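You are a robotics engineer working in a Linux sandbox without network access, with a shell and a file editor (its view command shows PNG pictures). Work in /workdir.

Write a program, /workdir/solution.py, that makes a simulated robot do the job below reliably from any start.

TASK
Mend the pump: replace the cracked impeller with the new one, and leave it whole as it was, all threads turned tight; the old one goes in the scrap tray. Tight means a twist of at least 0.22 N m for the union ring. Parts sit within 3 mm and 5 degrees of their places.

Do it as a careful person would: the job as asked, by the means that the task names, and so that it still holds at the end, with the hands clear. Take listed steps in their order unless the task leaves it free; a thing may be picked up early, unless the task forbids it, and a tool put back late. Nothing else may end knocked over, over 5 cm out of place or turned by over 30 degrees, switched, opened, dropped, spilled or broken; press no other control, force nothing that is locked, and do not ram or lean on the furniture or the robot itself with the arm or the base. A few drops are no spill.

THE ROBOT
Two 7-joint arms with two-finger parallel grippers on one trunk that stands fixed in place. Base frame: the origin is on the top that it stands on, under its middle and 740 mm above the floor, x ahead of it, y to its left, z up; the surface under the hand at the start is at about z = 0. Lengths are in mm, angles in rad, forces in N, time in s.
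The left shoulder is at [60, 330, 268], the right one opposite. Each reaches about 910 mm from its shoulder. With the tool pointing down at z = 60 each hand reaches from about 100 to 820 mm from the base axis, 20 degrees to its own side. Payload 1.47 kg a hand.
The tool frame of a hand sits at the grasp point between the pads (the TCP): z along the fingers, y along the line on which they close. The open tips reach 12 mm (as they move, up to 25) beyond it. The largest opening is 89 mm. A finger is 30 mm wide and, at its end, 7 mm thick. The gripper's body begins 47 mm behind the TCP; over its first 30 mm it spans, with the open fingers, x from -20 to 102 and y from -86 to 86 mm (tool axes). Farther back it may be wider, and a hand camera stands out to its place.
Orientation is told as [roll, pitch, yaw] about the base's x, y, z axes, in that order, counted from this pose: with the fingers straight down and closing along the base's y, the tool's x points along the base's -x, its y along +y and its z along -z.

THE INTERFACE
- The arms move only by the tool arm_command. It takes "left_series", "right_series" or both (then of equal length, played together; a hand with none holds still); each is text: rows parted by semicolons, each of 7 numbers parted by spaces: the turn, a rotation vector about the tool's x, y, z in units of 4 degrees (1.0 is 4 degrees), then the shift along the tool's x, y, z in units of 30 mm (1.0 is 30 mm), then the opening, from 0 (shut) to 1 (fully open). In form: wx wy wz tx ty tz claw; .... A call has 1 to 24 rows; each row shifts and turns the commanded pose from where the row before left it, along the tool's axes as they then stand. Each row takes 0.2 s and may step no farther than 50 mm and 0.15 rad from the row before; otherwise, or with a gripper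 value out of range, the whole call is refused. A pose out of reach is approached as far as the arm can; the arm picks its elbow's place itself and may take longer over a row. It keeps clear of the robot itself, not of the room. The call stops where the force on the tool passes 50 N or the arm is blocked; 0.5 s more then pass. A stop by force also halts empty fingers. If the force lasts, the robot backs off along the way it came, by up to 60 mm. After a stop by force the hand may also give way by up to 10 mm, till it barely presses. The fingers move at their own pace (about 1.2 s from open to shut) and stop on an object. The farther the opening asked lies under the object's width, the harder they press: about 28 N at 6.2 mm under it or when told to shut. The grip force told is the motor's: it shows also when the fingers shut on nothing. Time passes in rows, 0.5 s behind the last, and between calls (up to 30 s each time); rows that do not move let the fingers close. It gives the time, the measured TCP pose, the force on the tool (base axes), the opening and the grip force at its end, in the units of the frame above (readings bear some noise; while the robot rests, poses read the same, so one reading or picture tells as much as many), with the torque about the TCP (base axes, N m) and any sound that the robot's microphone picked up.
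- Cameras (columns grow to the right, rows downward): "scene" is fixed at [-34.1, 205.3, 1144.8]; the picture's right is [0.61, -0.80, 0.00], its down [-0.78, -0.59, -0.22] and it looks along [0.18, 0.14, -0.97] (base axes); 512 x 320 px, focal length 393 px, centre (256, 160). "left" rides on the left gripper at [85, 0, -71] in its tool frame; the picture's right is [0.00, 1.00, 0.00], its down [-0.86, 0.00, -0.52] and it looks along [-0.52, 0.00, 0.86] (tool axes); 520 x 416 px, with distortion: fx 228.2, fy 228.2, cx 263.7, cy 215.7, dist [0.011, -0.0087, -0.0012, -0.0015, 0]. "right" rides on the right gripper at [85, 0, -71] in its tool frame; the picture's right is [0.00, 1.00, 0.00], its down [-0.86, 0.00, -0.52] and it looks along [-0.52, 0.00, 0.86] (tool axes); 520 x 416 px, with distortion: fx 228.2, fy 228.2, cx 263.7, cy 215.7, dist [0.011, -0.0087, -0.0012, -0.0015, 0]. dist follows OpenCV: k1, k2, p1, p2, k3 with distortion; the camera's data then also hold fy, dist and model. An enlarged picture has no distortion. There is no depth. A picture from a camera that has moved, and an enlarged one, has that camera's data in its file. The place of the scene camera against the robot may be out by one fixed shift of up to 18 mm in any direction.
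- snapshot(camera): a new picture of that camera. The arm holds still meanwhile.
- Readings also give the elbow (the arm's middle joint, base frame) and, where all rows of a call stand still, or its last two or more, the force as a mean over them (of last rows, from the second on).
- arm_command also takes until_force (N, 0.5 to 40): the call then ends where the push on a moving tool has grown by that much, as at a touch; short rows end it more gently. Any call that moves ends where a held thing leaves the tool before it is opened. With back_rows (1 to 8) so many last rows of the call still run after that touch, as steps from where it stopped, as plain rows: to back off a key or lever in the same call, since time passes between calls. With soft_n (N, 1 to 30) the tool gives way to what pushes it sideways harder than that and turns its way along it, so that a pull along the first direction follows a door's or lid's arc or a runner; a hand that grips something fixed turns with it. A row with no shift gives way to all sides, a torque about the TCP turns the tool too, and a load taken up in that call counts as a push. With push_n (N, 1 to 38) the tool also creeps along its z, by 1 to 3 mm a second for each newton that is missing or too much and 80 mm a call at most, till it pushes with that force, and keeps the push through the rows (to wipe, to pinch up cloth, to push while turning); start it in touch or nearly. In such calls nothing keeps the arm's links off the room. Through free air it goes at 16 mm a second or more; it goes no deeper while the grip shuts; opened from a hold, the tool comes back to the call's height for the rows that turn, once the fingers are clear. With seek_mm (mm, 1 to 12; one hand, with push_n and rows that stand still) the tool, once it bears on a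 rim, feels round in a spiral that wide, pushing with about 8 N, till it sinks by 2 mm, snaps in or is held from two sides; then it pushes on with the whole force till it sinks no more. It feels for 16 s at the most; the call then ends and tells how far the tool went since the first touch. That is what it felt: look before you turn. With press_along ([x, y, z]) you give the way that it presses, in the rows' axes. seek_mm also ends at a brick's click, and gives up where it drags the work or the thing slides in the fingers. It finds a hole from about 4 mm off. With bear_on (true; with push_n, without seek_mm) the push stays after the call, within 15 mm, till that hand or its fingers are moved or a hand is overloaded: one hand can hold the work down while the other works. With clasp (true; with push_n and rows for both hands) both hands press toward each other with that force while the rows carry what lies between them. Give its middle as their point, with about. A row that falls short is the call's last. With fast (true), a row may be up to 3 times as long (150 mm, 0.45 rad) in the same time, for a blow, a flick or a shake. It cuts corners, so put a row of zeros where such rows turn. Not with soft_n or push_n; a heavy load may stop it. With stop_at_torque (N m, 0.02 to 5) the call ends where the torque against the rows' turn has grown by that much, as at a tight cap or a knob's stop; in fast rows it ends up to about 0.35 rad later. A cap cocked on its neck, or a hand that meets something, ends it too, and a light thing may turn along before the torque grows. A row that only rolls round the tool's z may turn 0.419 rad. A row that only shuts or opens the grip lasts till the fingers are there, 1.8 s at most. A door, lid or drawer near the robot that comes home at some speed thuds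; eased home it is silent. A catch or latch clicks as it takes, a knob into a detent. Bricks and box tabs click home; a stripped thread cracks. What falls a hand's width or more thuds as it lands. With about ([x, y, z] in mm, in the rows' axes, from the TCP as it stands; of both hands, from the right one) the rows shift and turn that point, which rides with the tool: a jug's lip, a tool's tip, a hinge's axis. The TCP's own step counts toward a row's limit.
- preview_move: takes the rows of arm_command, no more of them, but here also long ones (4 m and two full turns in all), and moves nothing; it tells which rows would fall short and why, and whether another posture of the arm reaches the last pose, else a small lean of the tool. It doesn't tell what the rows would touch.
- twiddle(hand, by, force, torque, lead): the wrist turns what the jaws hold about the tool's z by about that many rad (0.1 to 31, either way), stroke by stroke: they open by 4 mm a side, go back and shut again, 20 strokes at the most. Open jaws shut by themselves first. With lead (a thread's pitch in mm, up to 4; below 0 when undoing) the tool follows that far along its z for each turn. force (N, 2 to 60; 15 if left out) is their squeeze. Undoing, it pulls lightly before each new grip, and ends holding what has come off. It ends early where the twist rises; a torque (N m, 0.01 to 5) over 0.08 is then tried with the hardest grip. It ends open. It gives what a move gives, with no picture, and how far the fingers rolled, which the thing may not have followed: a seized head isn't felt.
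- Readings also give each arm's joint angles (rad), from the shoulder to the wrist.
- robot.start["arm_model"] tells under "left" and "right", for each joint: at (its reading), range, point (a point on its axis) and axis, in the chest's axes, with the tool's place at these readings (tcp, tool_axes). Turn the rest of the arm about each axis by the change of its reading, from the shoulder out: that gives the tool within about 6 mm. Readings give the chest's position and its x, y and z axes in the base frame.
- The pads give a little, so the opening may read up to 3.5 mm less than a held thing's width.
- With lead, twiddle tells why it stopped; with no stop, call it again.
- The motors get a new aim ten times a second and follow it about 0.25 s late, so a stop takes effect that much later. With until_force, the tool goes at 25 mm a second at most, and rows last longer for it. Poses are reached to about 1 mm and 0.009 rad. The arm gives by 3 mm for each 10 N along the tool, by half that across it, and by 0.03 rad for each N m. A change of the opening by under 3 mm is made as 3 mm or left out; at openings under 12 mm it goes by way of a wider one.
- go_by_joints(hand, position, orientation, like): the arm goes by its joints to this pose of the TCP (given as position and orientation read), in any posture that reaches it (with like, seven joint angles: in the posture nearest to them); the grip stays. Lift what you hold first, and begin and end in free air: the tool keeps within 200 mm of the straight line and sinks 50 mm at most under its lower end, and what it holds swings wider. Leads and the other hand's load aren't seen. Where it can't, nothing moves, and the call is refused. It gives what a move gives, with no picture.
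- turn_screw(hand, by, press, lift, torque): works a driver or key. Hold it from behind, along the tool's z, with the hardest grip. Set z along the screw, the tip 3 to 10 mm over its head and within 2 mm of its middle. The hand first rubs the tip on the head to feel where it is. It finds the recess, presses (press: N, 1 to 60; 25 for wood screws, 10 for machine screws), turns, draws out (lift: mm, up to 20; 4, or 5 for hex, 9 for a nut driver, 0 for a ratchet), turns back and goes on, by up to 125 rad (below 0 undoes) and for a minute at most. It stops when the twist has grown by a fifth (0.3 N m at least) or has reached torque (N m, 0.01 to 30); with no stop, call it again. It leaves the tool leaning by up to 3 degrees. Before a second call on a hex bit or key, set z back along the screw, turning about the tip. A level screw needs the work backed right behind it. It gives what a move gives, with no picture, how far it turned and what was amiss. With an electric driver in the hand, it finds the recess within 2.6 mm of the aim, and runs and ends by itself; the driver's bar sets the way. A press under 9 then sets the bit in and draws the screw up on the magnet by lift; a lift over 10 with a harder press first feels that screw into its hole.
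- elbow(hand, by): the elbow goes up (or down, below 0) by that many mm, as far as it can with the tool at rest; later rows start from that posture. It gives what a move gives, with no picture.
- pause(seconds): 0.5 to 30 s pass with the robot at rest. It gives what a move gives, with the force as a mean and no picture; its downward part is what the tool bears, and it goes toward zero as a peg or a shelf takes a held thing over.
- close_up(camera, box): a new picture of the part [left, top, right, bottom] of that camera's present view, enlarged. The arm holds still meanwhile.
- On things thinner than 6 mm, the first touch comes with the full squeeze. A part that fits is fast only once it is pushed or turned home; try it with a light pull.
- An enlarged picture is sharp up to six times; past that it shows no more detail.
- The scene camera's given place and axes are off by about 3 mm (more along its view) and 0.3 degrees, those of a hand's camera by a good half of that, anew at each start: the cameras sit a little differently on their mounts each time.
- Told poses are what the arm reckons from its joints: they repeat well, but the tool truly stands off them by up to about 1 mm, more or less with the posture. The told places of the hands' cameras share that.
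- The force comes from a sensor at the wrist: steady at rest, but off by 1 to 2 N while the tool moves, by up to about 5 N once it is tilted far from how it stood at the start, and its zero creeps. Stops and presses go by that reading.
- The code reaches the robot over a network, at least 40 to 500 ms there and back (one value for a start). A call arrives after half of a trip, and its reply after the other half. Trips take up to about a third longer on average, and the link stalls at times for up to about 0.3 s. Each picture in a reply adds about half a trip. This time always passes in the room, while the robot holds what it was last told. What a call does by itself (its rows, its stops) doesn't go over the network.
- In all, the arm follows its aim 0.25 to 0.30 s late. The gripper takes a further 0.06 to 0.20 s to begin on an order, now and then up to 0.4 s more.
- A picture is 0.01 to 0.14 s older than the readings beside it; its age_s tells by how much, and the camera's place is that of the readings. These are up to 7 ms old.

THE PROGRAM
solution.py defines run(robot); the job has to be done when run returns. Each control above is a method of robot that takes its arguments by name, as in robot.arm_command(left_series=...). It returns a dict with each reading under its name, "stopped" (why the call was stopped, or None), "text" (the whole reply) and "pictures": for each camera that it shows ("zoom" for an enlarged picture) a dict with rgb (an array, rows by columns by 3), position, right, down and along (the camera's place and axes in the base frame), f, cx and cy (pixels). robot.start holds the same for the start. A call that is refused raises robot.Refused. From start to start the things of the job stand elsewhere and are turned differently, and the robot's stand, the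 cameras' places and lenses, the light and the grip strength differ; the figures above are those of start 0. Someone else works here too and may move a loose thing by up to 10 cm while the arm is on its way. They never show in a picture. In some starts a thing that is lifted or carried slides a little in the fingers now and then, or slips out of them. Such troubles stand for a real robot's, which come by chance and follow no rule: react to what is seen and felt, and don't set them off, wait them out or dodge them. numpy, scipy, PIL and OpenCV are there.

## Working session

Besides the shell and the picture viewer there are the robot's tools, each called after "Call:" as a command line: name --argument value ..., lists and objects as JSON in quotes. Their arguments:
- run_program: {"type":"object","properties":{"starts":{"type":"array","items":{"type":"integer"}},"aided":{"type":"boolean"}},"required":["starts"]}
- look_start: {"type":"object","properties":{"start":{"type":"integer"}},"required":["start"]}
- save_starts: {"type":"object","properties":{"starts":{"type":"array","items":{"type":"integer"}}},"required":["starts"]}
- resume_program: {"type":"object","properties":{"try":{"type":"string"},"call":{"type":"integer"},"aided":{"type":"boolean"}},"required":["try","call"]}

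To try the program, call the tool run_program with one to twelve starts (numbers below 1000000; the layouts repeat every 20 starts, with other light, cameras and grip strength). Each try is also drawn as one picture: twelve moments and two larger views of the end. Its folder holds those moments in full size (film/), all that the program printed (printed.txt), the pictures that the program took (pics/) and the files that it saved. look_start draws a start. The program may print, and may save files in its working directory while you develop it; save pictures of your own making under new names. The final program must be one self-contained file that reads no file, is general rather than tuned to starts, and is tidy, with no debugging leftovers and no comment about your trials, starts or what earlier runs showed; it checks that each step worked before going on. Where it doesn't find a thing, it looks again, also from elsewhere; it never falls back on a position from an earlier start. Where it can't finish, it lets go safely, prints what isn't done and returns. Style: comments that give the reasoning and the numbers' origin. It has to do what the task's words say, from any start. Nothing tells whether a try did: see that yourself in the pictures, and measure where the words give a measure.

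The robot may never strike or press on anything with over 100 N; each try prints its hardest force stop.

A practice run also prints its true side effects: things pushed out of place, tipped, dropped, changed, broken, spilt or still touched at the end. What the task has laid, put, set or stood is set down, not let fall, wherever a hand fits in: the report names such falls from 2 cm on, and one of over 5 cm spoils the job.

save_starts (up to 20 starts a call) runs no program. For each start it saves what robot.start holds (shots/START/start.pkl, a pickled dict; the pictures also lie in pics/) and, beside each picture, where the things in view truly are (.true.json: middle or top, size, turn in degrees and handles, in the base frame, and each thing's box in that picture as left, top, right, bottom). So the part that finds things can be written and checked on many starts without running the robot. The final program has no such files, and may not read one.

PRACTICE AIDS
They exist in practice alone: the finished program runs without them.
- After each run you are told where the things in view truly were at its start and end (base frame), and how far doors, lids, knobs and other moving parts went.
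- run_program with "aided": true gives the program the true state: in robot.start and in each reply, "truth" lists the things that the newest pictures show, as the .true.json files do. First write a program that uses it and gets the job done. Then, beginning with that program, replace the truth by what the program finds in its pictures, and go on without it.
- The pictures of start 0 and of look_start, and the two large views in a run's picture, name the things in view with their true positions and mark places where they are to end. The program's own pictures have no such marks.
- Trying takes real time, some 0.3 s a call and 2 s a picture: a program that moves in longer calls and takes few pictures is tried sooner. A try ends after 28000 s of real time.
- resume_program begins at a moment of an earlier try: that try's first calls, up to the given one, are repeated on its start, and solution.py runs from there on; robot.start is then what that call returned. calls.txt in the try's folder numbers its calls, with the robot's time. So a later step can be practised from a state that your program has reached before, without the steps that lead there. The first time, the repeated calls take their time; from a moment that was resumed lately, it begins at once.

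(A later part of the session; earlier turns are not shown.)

```bash
cd /workdir && wc -l src/*.py && cat src/p1_base.py src/p2_kin.py src/p3_view.py
```

```text
   68 src/debug.py
   75 src/p1_base.py
  103 src/p2_kin.py
   83 src/p3_view.py
  139 src/p4_room.py
  166 src/p5_parts.py
  336 src/p6_arms.py
  579 src/p7_job.py
    7 src/x_apart.py
   28 src/x_drop.py
   16 src/x_go.py
   10 src/x_lost.py
 1610 total
"""Mend the pump: take off the union ring and the cover, swap the cracked impeller for
the new one, put the old one in the scrap tray, and close the pump tight again.

Lengths are in mm, angles in rad, forces in N; places are in the robot's base frame.
"""
import contextlib
import itertools
import math

import cv2
import numpy as np
from scipy import ndimage, optimize
from scipy.spatial.distance import cdist
from scipy.spatial.transform import Rotation

HANDS = ('left', 'right')
UP = np.array([0.0, 0.0, 1.0])
TOOL_DOWN = np.diag([-1.0, 1.0, -1.0])      # the tool's axes at orientation [0, 0, 0]


class Trouble(Exception):
    """A step has failed in a way that the step itself cannot put right."""


class Lost(Exception):
    """The part in the hand has slipped out of it."""


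def other(hand):
    return HANDS[1 - HANDS.index(hand)]


def wrap(angle):
    return (angle + np.pi) % (2 * np.pi) - np.pi


def unit(v):
    return v / np.linalg.norm(v)


def at(xy, z):
    return np.array([xy[0], xy[1], z], float)


def apart(a, b):
    """Distance of two places as seen from above."""
    return math.hypot(a[0] - b[0], a[1] - b[1])


def rz(a):
    c, s = np.cos(a), np.sin(a)
    o = np.zeros_like(c)
    return np.stack([c, -s, o, s, c, o, o, o, o + 1], -1).reshape(np.shape(a) + (3, 3))


def ry(a):
    c, s = np.cos(a), np.sin(a)
    o = np.zeros_like(c)
    return np.stack([c, o, s, o, o + 1, o, -s, o, c], -1).reshape(np.shape(a) + (3, 3))


def down(yaw, lean=0.0):
    """The tool's axes with the fingers down. A lean above 0 lays the hand over with its camera on top."""
    return rz(yaw) @ TOOL_DOWN @ ry(lean)


def yaw_of(axes):
    return math.atan2(-axes[0, 1], axes[1, 1])


def circle(n):
    a = np.arange(n) * 2 * np.pi / n
    return np.stack([np.cos(a), np.sin(a)], -1)


# ------------------------------------------------------------------ the robot's shape

# Link vectors of the arm at zero joint angles, from robot.start["arm_model"]. The left
# arm is the mirror image of the right one.
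UPPER_ARM = np.array([52.5, 0.0, 293.0])
FOREARM = np.array([-77.5, 0.0, 342.5])
WRIST = np.array([-76.0, 0.0, 246.8])

# The links as balls, fitted to pictures of the arm: link, x, y, z, radius. Link 7 is the
# hand, in the tool's axes; its last six balls are the fingers, here shut.
BALLS = np.array([
    (0, 0, 0, -250, 63), (0, 0, 0, -185, 52), (0, 0, 0, -120, 52), (0, -75, 0, -230, 32),
    (1, 0, 0, -60, 54), (1, 0, -5, 0, 58),
    (2, 0, 72, 0, 58), (2, 0, 66, 60, 56), (2, 0, 40, 120, 58), (2, 0, 0, 175, 54),
    (3, 20, 0, 240, 56), (3, 52, 0, 293, 52),
    (4, 0, -72, 0, 50), (4, -40, -82, 55, 44), (4, -75, -66, 105, 46), (4, -77, -5, 105, 52),
    (4, -77, 0, 160, 46),
    (5, 0, 0, -135, 44), (5, 0, -45, -90, 36), (5, 0, -70, -45, 34), (5, 0, -60, 0, 40),
    (6, 0, 0, 0, 46), (6, -76, 0, -10, 46), (6, -76, 0, 40, 45), (6, -76, 0, 90, 42),
    (7, 0, 0, -115, 42), (7, 0, 26, -78, 33), (7, 0, -26, -78, 33),
    (7, 55, 0, -98, 18), (7, 86, 0, -74, 23),
    (7, 0, 30, -52, 22), (7, 0, -30, -52, 22), (7, 0, 12, -22, 17), (7, 0, -12, -22, 17),
    (7, 0, 3, 6, 15), (7, 0, -3, 6, 15)], float)
LINK = BALLS[:, 0].astype(int)
RADIUS = BALLS[:, 4]
FINGERS = np.arange(len(BALLS)) >= len(BALLS) - 6
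COLUMN = LINK <= 1                          # the part of an arm that cannot be moved aside
# The trunk: a foot with a plate on it, and a mast that leans back and bears a box.
TRUNK = np.array([(0, 0, 15, 54), (0, 0, 65, 42), (55, 0, 95, 30), (0, 0, 95, 32), (-80, 0, 100, 38),
                  (-140, 0, 830, 110)] + [(-0.24 * h, 0, 100 + h, 22) for h in range(30, 680, 35)], float)


class Chain:
    """Kinematics of one arm, for many postures at once."""

    def __init__(self, hand, start):
        model = start['arm_model'][hand]
        self.shoulder = np.array(start['chest position']) + model['point'][0]
        self.range = np.array(model['range'])
        self.side = 1 if hand == 'left' else -1
        self.signs = np.array([-self.side, 1] * 3 + [-self.side])

    def frames(self, q):
        """Axes (..., 8, 3, 3) and origins (..., 8, 3) of the links; the last is the tool."""
        q = np.asarray(q) * self.signs + [0, 0, 0, 0, 0, 0, np.pi]
        axes = [np.broadcast_to(np.eye(3), q.shape[:-1] + (3, 3))]
        for i in range(7):
            axes.append(axes[-1] @ (ry if i % 2 else rz)(q[..., i]))
        elbow = self.shoulder + axes[3] @ UPPER_ARM
        wrist = elbow + axes[4] @ FOREARM
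        origins = [np.broadcast_to(self.shoulder, elbow.shape)] * 4 + [elbow, wrist, wrist, wrist + axes[6] @ WRIST]
        return np.stack(axes, -3), np.stack(origins, -2)

    def tool(self, q):
        axes, origins = self.frames(q)
        return origins[..., 7, :], axes[..., 7, :, :]

    def balls(self, q, opening):
        local = BALLS[:, 1:4] * [1, -self.side, 1]
        spread = np.array([0.38, 0.38, 0.5, 0.5, 0.5, 0.5]) * opening
        local[FINGERS, 1] += np.sign(local[FINGERS, 1]) * spread
        axes, origins = self.frames(q)
        return origins[..., LINK, :] + np.einsum('...bij,bj->...bi', axes[..., LINK, :, :], local)

    def postures(self, place, axes, count=36):
        """All postures for a tool pose, with the last joint at count angles round its circle.
        That angle fixes the wrist's centre, hence the elbow's bend; the rest has four branches."""
        q7 = wrap((np.arange(count) + 0.5) * 2 * np.pi / count)
        r6 = axes @ rz(-q7 - np.pi)
        back = np.einsum('nji,nj->ni', r6, self.shoulder - (place - r6 @ WRIST))
        a, b = np.linalg.norm(UPPER_ARM), np.linalg.norm(FOREARM)
        with np.errstate(invalid='ignore', divide='ignore'):
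            q4 = (np.arccos(((back ** 2).sum(1) - a * a - b * b) / (2 * a * b))
                  + math.atan2(UPPER_ARM[0], UPPER_ARM[2]) - math.atan2(FOREARM[0], FOREARM[2]))
            v = -(ry(-q4) @ UPPER_ARM + FOREARM)
            first = np.arcsin(-back[:, 1] / v[:, 0])
            found = []
            for q5 in (first, np.pi - first):
                q6 = np.arctan2(v[:, 0] * np.cos(q5), v[:, 2]) - np.arctan2(back[:, 0], back[:, 2])
                r3 = r6 @ ry(-q6) @ rz(-q5) @ ry(-q4)
                for s in (1, -1):
                    found.append(np.stack([np.arctan2(s * r3[:, 1, 2], s * r3[:, 0, 2]), s * np.arccos(r3[:, 2, 2]),
                                           np.arctan2(s * r3[:, 2, 1], -s * r3[:, 2, 0]), q4, q5, q6, q7], -1))
            q = wrap(np.concatenate(found)) * self.signs
            # Bending the wrist the other way (joint 6 below 0) would take swinging the tool up on the way there.
            return q[((q > self.range[:, 0]) & (q < self.range[:, 1])).all(1) & (q[:, 5] > 0)]

    def follow(self, q, shift=(0, 0, 0), turn=(0, 0, 0), steps=5):
        """The postures (..., steps, 7) that arm_command goes through for a straight move: it
        takes the smallest joint motion, so even a plain roll of the tool swings the elbow."""
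        q, way = np.array(q, float), []
        twist = np.concatenate([np.divide(shift, 1000), turn])[:, None] / (3 * steps)
        for i in range(3 * steps):
            axes, origins = self.frames(q)
            pivots = np.stack([axes[..., j + 1, :, 1 if j % 2 else 2] * self.signs[j] for j in range(7)], -2)
            rates = np.concatenate([np.cross(pivots, origins[..., 7:, :] - origins[..., 1:, :]) / 1000, pivots], -1)
            normal = np.swapaxes(rates, -1, -2) @ rates + 1e-5 * np.eye(6)
            q = q + (rates @ np.linalg.inv(normal) @ twist)[..., 0]
            if i % 3 == 2:
                way.append(q)
        return np.stack(way, -2)




# ------------------------------------------------------------------ pictures

# A hand's camera in the tool's axes: its place, and the (x, z) of its view and its picture's down.
CAMERA, CAMERA_ALONG, CAMERA_DOWN = np.array([85, 0, -71]), np.array([-0.52, 0.86]), np.array([-0.86, -0.52])
FINGER_ROW, LOAD_ROW = 245, 200     # in a hand's picture the fingers, and what they hold, lie below these rows
# Measured after white balance: hue and its spread in degrees, least and most saturation.
COLOURS = {'green': (122, 32, 0.17, 1), 'brass': (34, 13, 0.53, 1), 'blue': (213, 20, 0.25, 1),
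           'red': (2, 9, 0.22, 1), 'brick': (18, 10, 0.28, 0.7), 'pale': (0, 180, 0, 0.22)}


class View:
    """A picture with its camera, white-balanced and sorted by colour."""

    def __init__(self, picture, tint=(1, 1, 1)):
        self.eye = np.array(picture['position'], float)
        self.axes = np.array([picture[k] for k in ('right', 'down', 'along')], float)
        self.f, self.centre = picture['f'], np.array([picture['cx'], picture['cy']])
        rgb = np.asarray(picture['rgb'], np.float32)
        if 'dist' in picture:
            lens = np.array([[self.f, 0, self.centre[0]], [0, self.f, self.centre[1]], [0, 0, 1]])
            rgb = cv2.undistort(rgb, lens, np.array(picture['dist']))
        self.rgb = rgb / np.float32(tint)
        self.hue, self.sat, self.light = cv2.split(cv2.cvtColor(cv2.GaussianBlur(self.rgb, (0, 0), 0.7), cv2.COLOR_RGB2HSV))
        self.shown = np.pad(np.ones(np.subtract(self.hue.shape, 6), bool), 3)     # pixels that count

    def hide(self, balls):
        """Leave out the pixels that these balls (x, y, z, radius) cover."""
        hidden = np.zeros(self.shown.shape, np.uint8)
        for ball in balls:
            reach = np.linalg.norm(ball[:3] - self.eye)
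            if reach > 1.05 * ball[3]:
                way = (ball[:3] - self.eye) / reach
                across = unit(np.cross(way, self.axes[0] + 0.1 * self.axes[1]))
                rim = circle(14) @ [across, np.cross(way, across)] * ball[3] * reach / math.sqrt(reach ** 2 - ball[3] ** 2)
                uv, depth = self.pixels(ball[:3] + rim)
                if (depth > 0.1 * reach).all():
                    cv2.fillConvexPoly(hidden, np.int32(uv), 1)
        self.shown &= hidden == 0

    def pixels(self, points):
        local = (np.asarray(points) - self.eye) @ self.axes.T
        return self.centre + self.f * local[..., :2] / np.maximum(local[..., 2:], 1), local[..., 2]

    def point(self, uv, z):
        """The place at height z that a pixel shows."""
        uv = np.asarray(uv, float)
        ray = np.concatenate([(uv - self.centre) / self.f, np.ones(uv.shape[:-1] + (1,))], -1) @ self.axes
        return self.eye + ray * (z - self.eye[2]) / ray[..., 2:]

    def sample(self, image, points):
        """The image's values at these places, and whether the view shows each of them."""
        uv, depth = self.pixels(points)
        u, v = np.moveaxis(np.rint(uv).astype(int), -1, 0)
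        height, width = self.shown.shape
        u, v = u.clip(0, width - 1), v.clip(0, height - 1)
        return image[v, u], self.shown[v, u] & (depth > 20)

    def colour(self, name):
        """Where the picture has the colour of a thing."""
        hue, spread, least, most = COLOURS[name]
        return ((abs((self.hue - hue + 180) % 360 - 180) <= spread) & (self.sat >= least) & (self.sat <= most)
                & (self.light > 28))

    def bare(self, most=0.13, lightest=135):
        """Where the picture shows the dark grey bench. The floor is warmer (saturation over 0.07),
        but so is the bench where the wall throws light on it."""
        smooth = cv2.blur(self.rgb, (3, 3))
        return (np.ptp(smooth, axis=2) < np.minimum(most * self.light, 10)) & (self.light < lightest) & (self.light > 25)

    def white(self, size):
        """Where the picture shows pale spots, under size pixels wide, that outshine their surroundings."""
        ground = cv2.morphologyEx(self.light, cv2.MORPH_OPEN, np.ones((size, size)))
        return self.colour('pale') & (self.light > 1.3 * ground + 8) & (ground < 135)


def tint_of(views):
    """A camera's colour cast: the colour that it gives to the grey bench in front of the robot."""
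    spots = np.stack(np.meshgrid(np.arange(100, 400, 8), np.arange(-300, 300, 8), [0]), -1).reshape(-1, 3)
    colours = np.concatenate([rgb[shown] for rgb, shown in (v.sample(v.rgb, spots) for v in views)])
    colours = colours[(colours.mean(1) < 140) & (colours.mean(1) > 25)]
    return np.median(colours / colours[:, 1:2], 0) if len(colours) > 50 else np.ones(3)
```

```bash
cd /workdir && cat src/p4_room.py src/p5_parts.py
```

```text
# ------------------------------------------------------------------ the room

CELL = 5
PLAN = np.stack(np.meshgrid(np.arange(-450, 950, CELL), np.arange(-1050, 1050, CELL), [0], indexing='ij'), -1)[:, :, 0]
BLOCK_HEIGHT = 280          # nothing on the bench is higher than the standing leaflet


def cell(xy):
    index = np.rint((np.asarray(xy)[..., :2] - PLAN[0, 0, :2]) / CELL).astype(int)
    return index[..., 0].clip(0, PLAN.shape[0] - 1), index[..., 1].clip(0, PLAN.shape[1] - 1)


def near(xy, radius):
    return np.hypot(PLAN[..., 0] - xy[0], PLAN[..., 1] - xy[1]) < radius


def patches(discs):
    return np.any([near(xy, radius) for xy, radius in discs], 0)


def blobs(mask):
    """The connected parts of a mask, largest first."""
    labels, count = ndimage.label(mask)
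    sizes = np.bincount(labels.ravel(), minlength=count + 1)[1:]
    return (labels == i + 1 for i in np.argsort(-sizes))


def votes(views, masks, points):
    """How many of the views show each place in their mask, and how many show it at all."""
    samples = [view.sample(mask, points) for view, mask in zip(views, masks)]
    return sum(value & shown for value, shown in samples) * 1.0, sum(shown for _, shown in samples) * 1.0


def share(views, masks, z):
    """For each cell, the share of the views that see their mask at height z above it."""
    hits, shown = votes(views, masks, PLAN + z * UP)
    return hits / (shown + 0.5)


class Room:
    """What pictures from several places tell about the bench, the wall and the things."""

    def __init__(self, views):
        self.views = views
        grey, self.seen = votes(views, [view.bare(0.055) for view in views], PLAN)
        core = next(blobs(ndimage.binary_opening(grey > 0.45 * self.seen, iterations=8)), None)
        if core is None:
            raise Trouble('the bench is not in view')
        # The bench is the rectangle round the grey area that has most of that area's rim on its sides.
        ways = circle(360).reshape(4, 90, 2)
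        rim = ways @ PLAN[core & ~ndimage.binary_erosion(core)][:, :2].T
        best = (rim > rim.max(2, keepdims=True) - 10).sum((0, 2)).argmax()
        ways, edges = ways[:, best], rim[:, best].max(1)
        inside = edges - PLAN[..., :2] @ ways.T
        # The bench stands with a long side at the wall: the one with more brick and less floor beyond it.
        brick = share(views, [view.colour('brick') for view in views], 0) > 0.3
        floor = share(views, [view.colour('pale') & (view.light > 70) for view in views], 0) > 0.3
        long_sides = (0, 2) if edges[0] + edges[2] < edges[1] + edges[3] else (1, 3)
        bands = [(inside[..., i] < -10) & (inside[..., i] > -150) & (np.delete(inside, i, -1).min(-1) > 0) for i in long_sides]
        walled = [(3 * brick[band].sum() - floor[band].sum()) / ((self.seen[band] > 0).sum() + 200) for band in bands]
        back = long_sides[np.argmax(walled)]
        # No floor shows on that side, so there the wider test tells how far the bench goes.
        self.bare_masks = [view.bare() for view in views]
        bare = (votes(views, self.bare_masks, PLAN)[0] > 0.2 * self.seen) & (np.delete(inside, back, -1).min(-1) > 0)
        self.bare = next(blobs(ndimage.binary_opening(bare, iterations=4)))
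        self.wall = ways[back], np.percentile(PLAN[self.bare][:, :2] @ ways[back], 99.7)
        inside[..., back] += self.wall[1] - edges[back]
        self.margin = inside.min(-1)
        self.covered, self.field = np.zeros_like(core), None

    def peaks(self, score, least):
        score, found = score * (self.margin > 10), []
        while score.max() > least and len(found) < 3:
            found.append(PLAN.reshape(-1, 3)[score.argmax(), :2] * 1.0)
            score[near(found[-1], 60)] = 0
        return found

    def pumps(self):
        """Likely places of the pump: brass over a green ring over a blue motor. The leaflet has
        drawings of it, but these do not line up in views from different places."""
        def mean_share(name, z, radius):
            return ndimage.uniform_filter(share(self.views, [v.colour(name) for v in self.views], z), 2 * radius // CELL + 1)
        return self.peaks(mean_share('green', 116, 25) * mean_share('brass', 142, 8) * (0.2 + mean_share('blue', 45, 30)), 0.01)

    def tray(self, views):
        """The middle of the red tray (130 x 90 mm) and the way of its long side, if most of it is in view."""
        blob = next(blobs((share(views, [v.colour('red') for v in views], 14) > 0.4) & (self.margin > 0)), None)
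        if blob is not None and blob.sum() * CELL ** 2 > 0.5 * 130 * 90:
            middle, sides, angle = cv2.minAreaRect(np.float32(PLAN[blob][:, :2]))
            if min(sides) > 65 and 100 < max(sides) < 190:
                return np.array([*middle, math.radians(angle + 90 * (sides[1] > sides[0]))])

    def sightings(self, part, views, taken, last=None):
        """Likely places of a loose part, standing or lying: a spot of its colour with bare bench round it,
        outside the taken (place, radius) patches, and rather near its last place than far from it."""
        masks = [v.white(int(60 * v.f / v.eye[2]) | 1) if part.colour == 'white' else part.likeness(v) > 0.7 for v in views]
        spot = np.max([ndimage.gaussian_filter(share(views, masks, z * part.height), 0.45 * part.radius / CELL) for z in (0.3, 0.55)], 0)
        if last is not None:
            spot *= 0.7 + 1.3 * np.exp(-np.linalg.norm(PLAN[..., :2] - last[:2], axis=-1) / 200)
        allowed = ~ndimage.binary_dilation(self.covered, iterations=3) & ~patches(taken) & (self.margin > 12)
        return self.peaks(spot * ndimage.uniform_filter(1.0 * (self.bare | (self.seen == 0)), 21) * allowed, 0.08)

    def map_obstacles(self, pump, known):
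        """A large patch that covers the bench, outside the known (place, radius) patches, is an obstacle
        as high as no view looks through it. Hidden cells are taken to be like the nearest seen one."""
        pump = np.array([1e4, 1e4]) if pump is None else pump
        for view in self.views:
            view.hide([(*pump, z, radius) for z, radius in ((30, 48), (70, 48), (110, 42), (150, 24))])
        self.seen = votes(self.views, self.bare_masks, PLAN)[1]
        rest = (self.margin > 0) & ~patches(known)
        covered = ndimage.binary_opening(rest & (self.seen > 0) & ~self.bare & (self.margin > 15), iterations=3)
        large = [blob for blob in blobs(covered) if blob.sum() * CELL ** 2 > 8000]
        covered = np.any(large + [covered & False], 0)
        nearest = ndimage.distance_transform_edt(~covered & ~self.bare, return_distances=False, return_indices=True)
        self.covered = covered[tuple(nearest)] & rest
        through = [ndimage.binary_erosion(mask & self.bare[cell(v.point(np.dstack(np.indices(mask.shape)[::-1]), 0))], iterations=2)
                   for v, mask in zip(self.views, self.bare_masks)]
        levels, coarse = np.arange(0, 420, 2 * CELL), self.covered[::2, ::2]
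        solid = np.zeros(coarse.shape + levels.shape, bool)
        columns = PLAN[::2, ::2][coarse][:, None] + levels[:, None] * UP
        # The leaflet has its back to the wall, give or take 15 degrees, and rises by 2 mm for each mm from its
        # front edge. No view from the front shows that slope.
        backwards = (rz(np.radians(np.arange(-15, 16, 5))) @ at(self.wall[0], 0))[:, :2].T
        tops = np.full(len(columns), 0.0)
        for blob in large:
            depth = (columns[:, 0, :2] @ backwards - (PLAN[blob][:, :2] @ backwards).min(0)).min(1)
            tops = np.maximum(tops, np.minimum(2.5 * depth + 15, BLOCK_HEIGHT))
        solid[coarse] = (votes(self.views, through, columns)[0].cumsum(1) == 0) & (levels <= tops[:, None])
        self.field = ndimage.distance_transform_edt(~solid) * 2 * CELL if solid.any() else None

    def distance(self, points):
        """From points to the wall or the nearest obstacle."""
        gap = self.wall[1] - points[..., :2] @ self.wall[0]
        if self.field is not None:
            index = np.moveaxis((points - PLAN[0, 0]) / (2 * CELL), -1, 0)
            gap = np.minimum(gap, ndimage.map_coordinates(self.field, index, order=1, mode='nearest'))
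        return gap


# ------------------------------------------------------------------ the parts

FINGER_HALF, FINGER_THICK = 15, 7   # half of a finger's width; its thickness at the tip


def square_to(axis):
    """Two directions at right angles to an axis and to each other."""
    across = unit(np.cross(axis, [0.6, 0.8, 0] if abs(axis[2]) > 0.5 else UP))
    return np.array([across, np.cross(axis, across)])


class Part:
    """A loose part. All are round: outline lists the coloured pieces as (radius, height) pairs, counted
    from the part's foot, as measured in close pictures. Its pose is its foot's place and its axis."""

    def __init__(self, name, colour, outline, handles, seat, rotor=(), hole=()):
        self.name, self.colour, self.outline, self.rotor, self.hole = name, colour, outline, rotor, hole
        self.handles = handles  # where fingers can take it: (from height, to height, width); the first is the usual one
        self.seat = seat        # its foot's height in the whole pump
        self.radius, self.height = np.concatenate(outline).max(0)
        self.tips = 21 if hole else 25      # how far past the TCP the fingertips reach when they hold it
        self.grip = handles[0][0] + self.tips       # the TCP's height over its foot
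        self.width = handles[0][2]
        self.play = 15 if hole else 20      # by which the jaws are opened wider than what they are to take
        self.opening = self.width + self.play
        self.likely = 0.55 if colour == 'white' else 0.72     # the least overlap of its outline with a picture of it
        self.place = None       # where it was last seen, out of the pump and the hands
        self.standing = True    # whether it is thought to stand there upright on the bench
        self.posture = None     # the arm's posture when it was set down there
        self.top = None         # the TCP's height with the fingertips on it in the whole pump

    def lowest(self, foot, axis):
        radius, height = np.concatenate(self.outline + [np.reshape(self.rotor, (-1, 2))]).T
        return foot[2] + (height * axis[2] - radius * math.hypot(*axis[:2])).min()

    def likeness(self, view):
        """How far each pixel has the part's colour, from 0 to 1."""
        red, green, blue = cv2.split(cv2.GaussianBlur(view.rgb, (0, 0), 0.7))
        if self.colour == 'green':
            return np.clip(((green - np.maximum(red, blue)) / (view.light + 10) - 0.03) / 0.08, 0, 1)
        if self.colour == 'brass':
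            return np.clip(((red - blue) / (view.light + 10) - 0.2) / 0.2, 0, 1) * (abs(view.hue - 32) < 18)
        bench = np.median(view.light[view.shown & (view.sat < 0.15)]) if (view.shown & (view.sat < 0.15)).any() else 255
        return np.clip((view.light / bench - 1.1) / 0.25, 0, 1) * (view.sat < 0.27)

    def gain(self, view):
        """What each pixel adds to the worth of a silhouette that covers it."""
        likeness = self.likeness(view)
        gain = 2 * likeness - 1
        if self.colour == 'brass':          # highlights on it are as pale as the pump's wooden board
            gain = np.minimum(gain, np.clip((view.sat - 0.5) / 0.12, 0.1, 1))
        if self.colour == 'white':
            # In shade, white is hardly lighter than the bench, so the outline's edges count most:
            # the sum of a field's divergence over the silhouette is its flux through the outline.
            rows, columns = np.gradient(np.log(cv2.GaussianBlur(view.light, (0, 0), 1.0) + 10))
            size = np.hypot(rows, columns) + 0.03
            gain = likeness - 0.3 - 25 * (np.gradient(rows / size, axis=0) + np.gradient(columns / size, axis=1))
        return np.float32(gain * view.shown)

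    def silhouette(self, view, foot, axis):
        rim = circle(32) @ square_to(axis)

        def fill(*pieces):
            mask = np.zeros(view.shown.shape, np.uint8)
            for piece in pieces:
                uv = view.pixels(np.concatenate([foot + z * axis + r * rim for r, z in piece]))[0]
                cv2.fillConvexPoly(mask, cv2.convexHull(np.int32(uv.clip(-2000, 2000) * 16)), 255, cv2.LINE_AA, 4)
            return mask
        mask = fill(*self.outline)
        if self.hole:                       # one sees through the ring where one sees through both of its ends
            mask = cv2.subtract(mask, np.minimum(fill(self.hole[:1]), fill(self.hole[1:])))
        if self.rotor and (view.eye - foot) @ axis < self.rotor[1][1]:
            mask = cv2.subtract(mask, fill(self.rotor))
        return mask * np.float32(1 / 255)

    def fit(self, views, pose, groups, tries=1):
        """Fit the numbers of pose(numbers) -> (foot, axis) to pictures, beginning at the best guess in each
        of the most promising groups. Gives that pose and its overlap with the pictures (1 is perfect)."""
        gains = [self.gain(view) for view in views]

        def loss(numbers):
            return -sum(np.vdot(self.silhouette(view, *pose(numbers)), gain) for view, gain in zip(views, gains))

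        def refine(numbers, step):
            simplex = numbers + step * np.vstack([0 * numbers, np.eye(len(numbers))])
            return optimize.minimize(loss, numbers, method='Nelder-Mead', options={
                'initial_simplex': simplex, 'xatol': 0.08 * step, 'fatol': np.inf, 'maxfev': 250}).x
        guesses = sorted((min(group, key=loss) for group in groups), key=loss)
        best = min((refine(np.array(numbers, float), 4) for numbers in guesses[:tries]), key=loss)
        foot, axis = pose(refine(best, 1))
        both = either = 0
        for view in views:
            mask, likeness = self.silhouette(view, foot, axis) * view.shown, self.likeness(view) * view.shown
            reach = int(8 * view.f / np.linalg.norm(foot - view.eye)) + 1
            both += np.minimum(mask, likeness).sum()
            either += np.maximum(mask, likeness * cv2.dilate(mask, np.ones((2 * reach + 1,) * 2))).sum()
        return foot, axis, both / (either + 1)

    def locate(self, views, around, floor):
        """Foot, axis and overlap of the part, however it lies above a floor, from pictures of a place taken
        from several sides."""
        middle = np.concatenate(self.outline)[:, 1].mean()
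        grid = at(around, floor) + np.mgrid[-60:61:4, -60:61:4, 8:(70 if floor else 46):4].reshape(3, -1).T
        score = 0
        for view in views:
            blur = 0.6 * self.radius * view.f / np.linalg.norm(around - view.eye)
            spot = (self.likeness(view) if self.colour == 'white' else self.gain(view).clip(0)) * view.shown
            # A spot of the part's size counts, a wider area of its colour does not.
            value, shown = view.sample(cv2.GaussianBlur(spot, (0, 0), blur) - 0.7 * cv2.blur(spot, (int(8 * blur),) * 2), grid)
            score = score + np.sqrt(value.clip(0) * shown)

        # The numbers are its middle's place, its lowest point's height, which may seem up to 10 mm under the
        # floor, and its axis as a vector of 30 mm, so that all weigh alike.
        def pose(numbers):
            axis = unit(numbers[3:])
            foot = at(numbers, 0) - middle * axis
            return foot + (floor - 10 + abs(numbers[2] - floor + 10) - self.lowest(foot, axis)) * UP, axis

        def guess(axis, centre=grid[score.argmax()]):
            return np.append(at(centre, max(floor, self.lowest(centre - middle * axis, axis))), 30 * axis)
        groups = [[guess(rz(turn) @ ry(tilt) @ UP) for turn in np.linspace(0, 2 * np.pi, 1 + round(12 * np.sin(tilt)), endpoint=False)]
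                  for tilt in np.radians([0, 25, 51, 76, 111, 145, 180])]
        return self.fit(views, pose, groups, tries=4)

    def hold(self, foot, axis, handle, axes, floor):
        """The TCP's place at which fingers with these axes get most of a handle between their pads, clear
        of the floor and the part's wider pieces; and how good that hold is, from 0 to 1."""
        low, high, width = handle
        line = foot + np.linspace(low, high, 12)[:, None] * axis
        places = line.mean(0) - np.mgrid[-25:26, 0:1, 0:30].reshape(3, -1).T @ axes.T
        local = (line - places[:, None]) @ axes
        depth = np.minimum(FINGER_HALF + 2 - abs(local[..., 0]), self.tips - local[..., 2])
        edges = places[:, None] + [(x, 0, self.tips - z) for x in (-FINGER_HALF, FINGER_HALF) for z in range(0, 50, 4)] @ axes.T
        clear = edges[..., 2] - abs(axes[2, 1]) * ((width + self.play) / 2 + FINGER_THICK) > floor + 1.5
        if width < 2 * self.radius:
            height = (edges - foot) @ axis
            clear &= (height > low) | (np.linalg.norm(edges - foot - height[..., None] * axis, axis=-1) > self.radius + 2)
        worth = (depth / 6).clip(0, 1).mean(1) * clear.all(1) - 0.002 * abs(local[..., 0].mean(1))
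        return places[worth.argmax()], worth.max()

    def righted(self, foot, axis):
        """For the part held in this pose (tool's axes): how it can be stood on the bench most upright with
        the hand clear of the bench. Gives the tilt that is left, the hand's lean and the TCP's height."""
        hand = np.vstack([BALLS[(LINK == 7) & ~FINGERS, 1:] + [0, 0, 0, 14],
                          [(x, 0, self.tips, 1) for x in (-FINGER_HALF, FINGER_HALF)]])
        choices = []
        for lean in np.radians(np.arange(-84, 85, 2)):
            axes = down(0.0, lean)
            rest = -self.lowest(axes @ foot, axes @ axis)
            sunk = max(0, (hand[:, 3] - hand[:, :3] @ axes[2]).max() - rest)
            choices.append((sunk, math.acos(min(1, axes[2] @ axis)), lean, rest + sunk))
        return min(choices)[1:]


def new_parts():
    impeller = [[(16, 21.3), (16, 23.8)], [(14, 23), (14, 31)], [(7, 23), (7, 47), (6, 48)]]
    cover = [[(18, 0), (18, 5)], [(23.5, 5), (23.5, 8.5)], [(15.5, 8), (11, 24)], [(7.4, 24), (7.4, 50), (6, 54)]]
    rotor = [(11.5, 0), (11.5, 21.3)]
    # The usual handles keep the fingertips 2 to 3 mm above the bench, the cover's cone and the impeller's vanes.
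    stem_or_disc = [(34, 47, 14), (21, 24, 32)]
    return (Part('union ring', 'green', [[(29, 0), (29, 17), (28, 18)]], [(3, 17, 58)], 102, hole=[(24, 0), (16, 18)]),
            Part('cover', 'brass', cover, [(28, 50, 14.7), (5, 8.5, 47)], 106),
            Part('cracked impeller', 'brass', impeller, stem_or_disc, 78, rotor),
            Part('new impeller', 'white', impeller, stem_or_disc, 78, rotor))
```

```bash
cd /workdir && cat src/p6_arms.py
```

```text
# ------------------------------------------------------------------ moving and looking

OPENING = 89                # the jaws' largest opening
CARRY = 205                 # TCP height for travel: whatever is held then clears the pump by 20 mm
LOW = 62                    # a foot this high clears all loose things, and does not bounce far if it slips
ARM_GAP = 30                # the robot will not bring the balls of its two arms closer than this
YAWS = np.arange(24) * np.pi / 12


def ball_gap(points, radii, balls):
    """The least gap between each set of balls (..., n, 3) and fixed ones (x, y, z, radius)."""
    gaps = (cdist(points.reshape(-1, 3), balls[:, :3]) - balls[:, 3]).min(1)
    return (gaps.reshape(points.shape[:-1]) - radii).min(-1)


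def between(a, b, count):
    return a[..., None, :] + (b - a)[..., None, :] * np.linspace(0, 1, count)[:, None]


class Arms:
    """Both arms: their readings, cameras and straight moves, and the planning of longer ones."""

    def __init__(self, robot):
        self.robot, self.state = robot, robot.start
        self.chain = {hand: Chain(hand, robot.start) for hand in HANDS}
        self.claw = {hand: min(1.0, self.read(hand, 'grip_width') / OPENING) for hand in HANDS}
        self.held = dict.fromkeys(HANDS)
        # Rows count from the commanded pose, which no reading tells: a hand that a grip has pulled
        # aside stays there until it moves again. So it is kept track of here.
        self.aim = {hand: self.pose(hand) for hand in HANDS}
        self.tint = dict.fromkeys(HANDS + ('scene',), (1, 1, 1))
        self.bias = dict.fromkeys(HANDS, np.zeros(3))   # by which a hand's camera misplaces things, in the tool's axes
        self.random = np.random.default_rng(0)
        self.room = None
        self.things = lambda: []        # upright cylinders on the bench: (place, radius, height, how solid)

    def call(self, control, **arguments):
        reply = getattr(self.robot, control)(**arguments)
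        if 'left_position' in reply:
            self.state = reply
        watch(self, control, arguments, reply)  #D
        for hand, part in self.held.items():
            if part and self.read(hand, 'grip_width') < part.width - 6:
                self.held[hand], self.aim[hand] = None, self.pose(hand)
                part.place, part.standing = self.place(hand)[:2], False
                raise Lost(part)
        return reply

    def read(self, hand, what):
        return np.array(self.state[f'{hand}_{what}'], float)

    def place(self, hand):
        return self.read(hand, 'position')

    def axes(self, hand):
        return Rotation.from_euler('xyz', self.read(hand, 'orientation')).as_matrix() @ TOOL_DOWN

    def pose(self, hand):
        return self.place(hand), self.axes(hand)

    def joints(self, hand):
        return self.read(hand, 'joint angles')

    def balls(self, hand):
        return np.column_stack([self.chain[hand].balls(self.joints(hand), self.read(hand, 'grip_width')), RADIUS])

    # ---- pictures

    def robot_balls(self, camera):
        """The parts of the robot that a camera may have in view, a little enlarged."""
        balls = [self.balls(hand)[LINK < (6 if hand == camera else 8)] for hand in HANDS]
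        return np.concatenate(balls + [TRUNK]) + [0, 0, 0, 8]

    def view(self, camera, picture, balls):
        view = View(picture, self.tint[camera])
        view.hide(balls)
        if camera in HANDS:
            view.shown[LOAD_ROW if self.held[camera] else FINGER_ROW:] = False
        return view

    def shot(self, camera):
        return camera, self.call('snapshot', camera=camera)['pictures'][camera], self.robot_balls(camera)

    def look(self, camera):
        return self.view(*self.shot(camera))

    def quarter_turns(self, hand):
        """Yields with the hand as it stands and at each quarter turn from there that is free. Only the
        last joint turns, so the arm stays where it is."""
        yield
        first = self.joints(hand)[6]
        for angle in sorted(wrap(first + np.pi / 2 * np.arange(1, 4)).clip(-2.9, 2.9), key=lambda a: abs(a - first)):
            path = [self.joints(hand), np.append(self.joints(hand)[:6], angle)]
            if not self.room or self.spare(hand, path[:1], between(*path, 30), self.balls(other(hand))).min() > -4:
                self.travel(hand, path)
                yield

    def panorama(self, hand):
        return [self.shot(hand) for _ in self.quarter_turns(hand)]

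    def zoom(self, hand, point, half):
        """An enlarged picture of what lies within half mm of a point."""
        lens = self.robot.start['pictures'][hand]
        height, width = np.shape(lens['rgb'])[:2]
        x, y, z = self.axes(hand).T @ (point - self.place(hand)) - CAMERA
        depth = CAMERA_ALONG @ (x, z)
        middle = np.array([lens['cx'], lens['cy']]) + lens['f'] * np.array([y, CAMERA_DOWN @ (x, z)]) / depth
        size = np.array([1.25, 1]) * np.clip(half * lens['f'] / depth, 36, height / 2 - 1)
        middle = middle.clip(size, [width, height] - size)
        box = [int(v) for v in (*(middle - size), *(middle + size))]
        view = View(self.call('close_up', camera=hand, box=box)['pictures']['zoom'], self.tint[hand])
        view.eye -= self.axes(hand) @ self.bias[hand]
        view.hide(self.robot_balls(hand))
        return view

    # ---- straight moves

    def shift(self, hand, by=(0, 0, 0), turn=(0, 0, 0), step=25, spin=0.14, rows=1, **stops):
        """Shift the tool (base axes) and turn it (its own axes) in even rows of at most step mm
        and spin rad. Gives the reason if the move was stopped."""
        by, turn, (place, axes) = np.array(by, float), np.array(turn, float), self.aim[hand]
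        count = max(rows, math.ceil(np.linalg.norm(by) / step), math.ceil(np.linalg.norm(turn) / spin))
        text = [' '.join(f'{v:.5f}' for v in (*np.degrees(turn) / 4 / count,
                                              *Rotation.from_rotvec(-turn * i / count).apply(axes.T @ by) / 30 / count,
                                              self.claw[hand])) for i in range(count)]
        self.aim[hand] = place + by, axes @ Rotation.from_rotvec(turn).as_matrix()
        for first in range(0, count, 24):
            stopped = self.call('arm_command', **{f'{hand}_series': '; '.join(text[first:first + 24])}, **stops)['stopped']
            if stopped:
                break
        # A load makes the arm give way by 0.3 mm for each newton; a greater miss means that it could go no farther.
        miss = np.linalg.norm(self.place(hand) - place - by) - 0.4 * np.linalg.norm(self.read(hand, 'wrist_force'))
        if stopped or miss > 6 or 'push_n' in stops:
            self.aim[hand] = self.pose(hand)
            return stopped or 'it fell short'

    def move(self, hand, place, axes=None, **how):
        """Go straight to a pose, upright unless axes are given."""
        here, now = self.aim[hand]
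        axes = down(yaw_of(now)) if axes is None else axes
        return self.shift(hand, place - here, Rotation.from_matrix(now.T @ axes).as_rotvec(), **how)

    def settle(self, hand, place, axes=None):
        """Go to a pose in free air and take out what the first move has missed."""
        axes = down(yaw_of(self.aim[hand][1])) if axes is None else axes
        for _ in range(3):
            stopped = self.move(hand, place, axes)
            self.aim[hand] = self.pose(hand)
            if stopped or np.linalg.norm(self.place(hand) - place) < 0.35:
                return

    def sink(self, hand, height, **how):
        return self.shift(hand, (height - self.aim[hand][0][2]) * UP, **how)

    def rise(self, hand, height=CARRY, **how):
        if self.place(hand)[2] < height - 3:
            return self.sink(hand, height, **how)

    def jaws(self, hand, opening):
        """Set the opening and give the width that the jaws come to."""
        self.claw[hand] = float(np.clip(opening / OPENING, 0, 1))
        self.shift(hand)
        return float(self.read(hand, 'grip_width'))

    # ---- planning

    def gaps(self, hand, q, opening, touching=None, avoid=None):
        """How much more than a safe gap (mm) the postures q keep from each of: the bench, the room, the trunk,
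        the other arm's column (or the balls in avoid), the arm itself, its joints' limits, and the things.
        A thing at the place touching is what the hand works on, and does not count."""
        chain, part = self.chain[hand], self.held[hand]
        balls = chain.balls(q, opening)
        points, radii = balls[..., ~COLUMN, :], RADIUS[~COLUMN]
        gaps = [(points[..., 2] - radii + 30 * FINGERS[~COLUMN]).min(-1) - 10]
        if part and touching is None:
            place, axes = chain.tool(q)
            load = place + axes[..., 2] * (part.grip - part.radius)
            points, radii = np.concatenate([points, load[..., None, :]], -2), np.append(radii, part.radius + 10)
        arm = self.balls(other(hand))[COLUMN] if avoid is None else avoid
        own = np.linalg.norm(balls[..., LINK >= 6, None, :] - balls[..., None, LINK <= 2, :], axis=-1)
        gaps += [(self.room.distance(points) - radii).min(-1) - 12,
                 ball_gap(points, radii, TRUNK) - 10, ball_gap(points, radii, arm) - ARM_GAP,
                 (own - RADIUS[LINK >= 6, None] - RADIUS[LINK <= 2]).min((-1, -2)) - 8,
                 200 * (np.minimum(q - chain.range[:, 0], chain.range[:, 1] - q).min(-1) - 0.06),
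                 100 * (q[..., 3] - 0.55)]           # the elbow is straight at 0.4 rad
        for xy, radius, height, solid in self.things():
            if touching is None or apart(xy, touching) > 20:
                out = np.hypot(points[..., 0] - xy[0], points[..., 1] - xy[1]) - radius
                gap = (np.hypot(out.clip(0), (points[..., 2] - height).clip(0)) - radii).min(-1) - 3
                gaps.append(np.maximum(gap, solid * gap))
        return np.stack(gaps, -1)

    def slack(self, *arguments, **options):
        return self.gaps(*arguments, **options).min(-1)

    def spare(self, hand, ends, q, avoid=None):
        """The slack of postures on a way, where no gap needs to be wider than at the ends of that way."""
        opening = self.read(hand, 'grip_width')
        need = np.minimum(4, self.gaps(hand, np.array(ends), opening, avoid=avoid).min(0) - 2)
        return (self.gaps(hand, q, opening, avoid=avoid) - need).min(-1)

    def options(self, hand, xy, low, opening, roll=0, like=None, touching=None, tools=down(YAWS)):
        """Ways to work at a place with one of these tool axes, best first: (slack, postures from the travel
        height straight down to low and on through a turn by roll). With like, postures near that are preferred."""
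        chain, touching = self.chain[hand], xy if touching is None else touching
        q = np.concatenate([chain.postures(at(xy, low), axes, 30 if len(tools) > 1 else 120) for axes in tools])
        if len(q) == 0:
            return []
        usual, weight = (self.joints(hand), 0.25) if like is None else (like, 3)

        def cost(slack, q):
            return 3 * np.exp(-np.maximum(slack, -60) / 15) + weight * np.linalg.norm((q - usual) * [1, 1, 1, 1, 1, 1, 0.6], axis=-1)
        q = q[np.argsort(cost(self.slack(hand, q, opening, touching), q))[:400 if roll else 120]]
        lift = max(0, CARRY - low) * UP
        sweeps = [chain.follow(q, lift, steps=4)[:, ::-1], q[:, None]]
        if roll:
            sweeps.append(chain.follow(q, turn=roll * UP))
            sweeps.append(chain.follow(sweeps[-1][:, -1], lift, steps=2))
        sweeps = np.concatenate(sweeps, 1)
        slack = self.slack(hand, sweeps, opening, touching).min(1)
        return [(slack[i], sweeps[i]) for i in np.argsort(cost(slack, q))[:40] if slack[i] > -8]

    def path(self, hand, start, goal, avoid=None):
        """Postures to pass through, on straight lines in joint space, or None."""
        ends, count = [start, goal], 8 + int(12 * abs(goal - start).max())
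        if self.spare(hand, ends, between(start, goal, count), avoid).min() > 0:
            return ends
        for spread in (0.15, 0.3, 0.5, 0.8, 1.1):
            vias = start + (goal - start) * self.random.uniform(0.2, 0.8, (150, 1)) + self.random.normal(0, spread, (150, 7))
            vias = vias[self.spare(hand, ends, vias, avoid) > 8][:40]
            if len(vias):
                legs = np.concatenate([between(start, vias, count), between(vias, goal, count)], 1)
                length = np.linalg.norm(vias - start, axis=1) + np.linalg.norm(vias - goal, axis=1)
                clear = self.spare(hand, ends, legs, avoid).min(1) > 0
                if clear.any():
                    return [start, vias[clear][length[clear].argmin()], goal]

    def pieces(self, hand, path):
        """The path in pieces so short that the robot has no other way to take between their ends."""
        way = [path[0]]
        for a, b in zip(path, path[1:]):
            size = (abs(b - a) * [1, 1, 1, 1, 1, 1, 0.45]).max() / 0.8
            if self.held[hand]:
                size = max(1.5 * size, np.linalg.norm(np.diff(self.chain[hand].tool(between(a, b, 9))[0], axis=0), axis=1).sum() / 110)
            way += list(between(a, b, 2 + int(size))[1:])
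        return way

    def lowered(self, hand, path):
        """The way from the present posture along a path, with the held part no higher than it has to be."""
        chain, part, way = self.chain[hand], self.held[hand], [self.joints(hand)]
        path = self.pieces(hand, path)
        for i, q in enumerate(path):
            lower = chain.follow(q, min(0, LOW + part.grip - chain.tool(q)[0][2]) * UP, steps=3)[::-1]
            legs = [between(way[-1], lower, 8)] + [between(lower, then, 8) for then in path[i + 1:i + 2]]
            clear = self.slack(hand, np.concatenate(legs, 1), part.width).min(1) > 3
            way.append(lower[clear.argmax()] if clear.any() else q)
        return way

    def astray(self, hand, q):
        return np.linalg.norm(self.chain[hand].balls(self.joints(hand), 0) - self.chain[hand].balls(q, 0), axis=1).max()

    def carry(self, hand, q):
        """Take the tool to where it is in posture q, at 100 mm a second, if the arm can follow on its own.
        A part that slips at the pace of go_by_joints is flung off the bench."""
        (place, axes), (here, now) = self.chain[hand].tool(q), self.aim[hand]
        way = self.chain[hand].follow(self.joints(hand), place - here, Rotation.from_matrix(axes @ now.T).as_rotvec())
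        if self.spare(hand, [self.joints(hand), q], way, self.balls(other(hand))).min() > -3:
            return self.move(hand, place, axes, step=20)

    def travel(self, hand, path):
        way = self.pieces(hand, path)[1:]
        for q in way:
            if self.held[hand]:
                if self.carry(hand, q):
                    return False
                if self.astray(hand, q) < (8 if q is way[-1] else 25):
                    continue
            place, axes = self.chain[hand].tool(q)
            try:
                reply = self.call('go_by_joints', hand=hand, position=place.tolist(), like=q.tolist(),
                                  orientation=Rotation.from_matrix(axes @ TOOL_DOWN).as_euler('xyz').tolist())
            except self.robot.Refused as error:
                note('refused', error)  #D
                return False
            self.aim[hand] = self.pose(hand)
            if reply['stopped'] or self.astray(hand, q) > 40:
                note('travel ended', reply['stopped'], self.joints(hand) - q)  #D
                return False
        return True

    def make_way(self, hand, swept):
        """See that this idle arm is clear of the balls that the other is going to sweep."""
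        chain, now = self.chain[hand], self.joints(hand)

        def gap(q):
            return ball_gap(chain.balls(q, OPENING)[..., ~COLUMN, :], RADIUS[~COLUMN], swept)
        if gap(now) > ARM_GAP + 12:
            return True
        # Postures near and far with the hand high and roughly downward. An upright upper arm is left out:
        # there the first and third joints are in line, and share a turn as they like.
        q = now + self.random.normal(0, [1, 0.6, 0.7, 0.6, 0.3, 0.6, 0], (4000, 7)) * self.random.uniform(0.2, 1.2, (4000, 1))
        place, axes = chain.tool(q)
        q = q[(place[:, 2] > 300) & (axes[:, 2, 2] < -0.7) & (abs(q[:, 1]) > 0.15) & (q[:, 5] > 0.4)][:1200]
        avoid = self.balls(other(hand))
        slack, gaps = self.slack(hand, q, OPENING, avoid=avoid), gap(q)
        cost = 3 * np.exp(-slack.clip(-60) / 20) + 6 * np.exp(-gaps / 80) + 0.4 * np.linalg.norm(q - now, axis=1)
        q = q[[i for i in np.argsort(cost) if slack[i] > -8 and gaps[i] > ARM_GAP][:60]]
        if len(q):
            blocked = self.spare(hand, [now], between(now, q, 16), avoid).min(1) < 0
            for goal in q[np.argsort(blocked, kind='stable')][:5]:
                path = self.path(hand, self.joints(hand), goal, avoid)
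                note('make way', hand, goal, self.slack(hand, goal, OPENING, avoid=avoid), gap(goal), path and len(path))  #D
                if path and self.travel(hand, path):
                    return True
        return gap(self.joints(hand)) > ARM_GAP - 10

    def visit(self, hand, xy, low, opening, **how):
        """Bring a hand over xy, ready to go straight down to low. Gives the posture that it will have down there."""
        for each in HANDS:
            if not self.held[each]:
                self.rise(each)
        options = self.options(hand, xy, low, opening, **how)
        for slack, sweep in options[:3] + options[3::6]:
            start = self.chain[hand].follow(self.joints(hand), max(0, CARRY - self.place(hand)[2]) * UP)[-1]
            path = self.path(hand, start, sweep[0])
            note('visit', hand, xy, 'slack', slack, sweep[4], path and len(path))  #D
            if path:
                path = self.lowered(hand, path) if self.held[hand] else path
                postures = np.concatenate([between(a, b, 2 + 28 // len(path)) for a, b in zip(path, path[1:])] + [sweep])
                balls = self.chain[hand].balls(postures, OPENING)
                swept = np.column_stack([balls.reshape(-1, 3), np.tile(RADIUS + 20 * FINGERS, len(postures))])
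                if self.make_way(other(hand), swept) and self.travel(hand, path):
                    return sweep[4]
        raise Trouble(f'the {hand} hand finds no way to ({xy[0]:.0f}, {xy[1]:.0f})')
```

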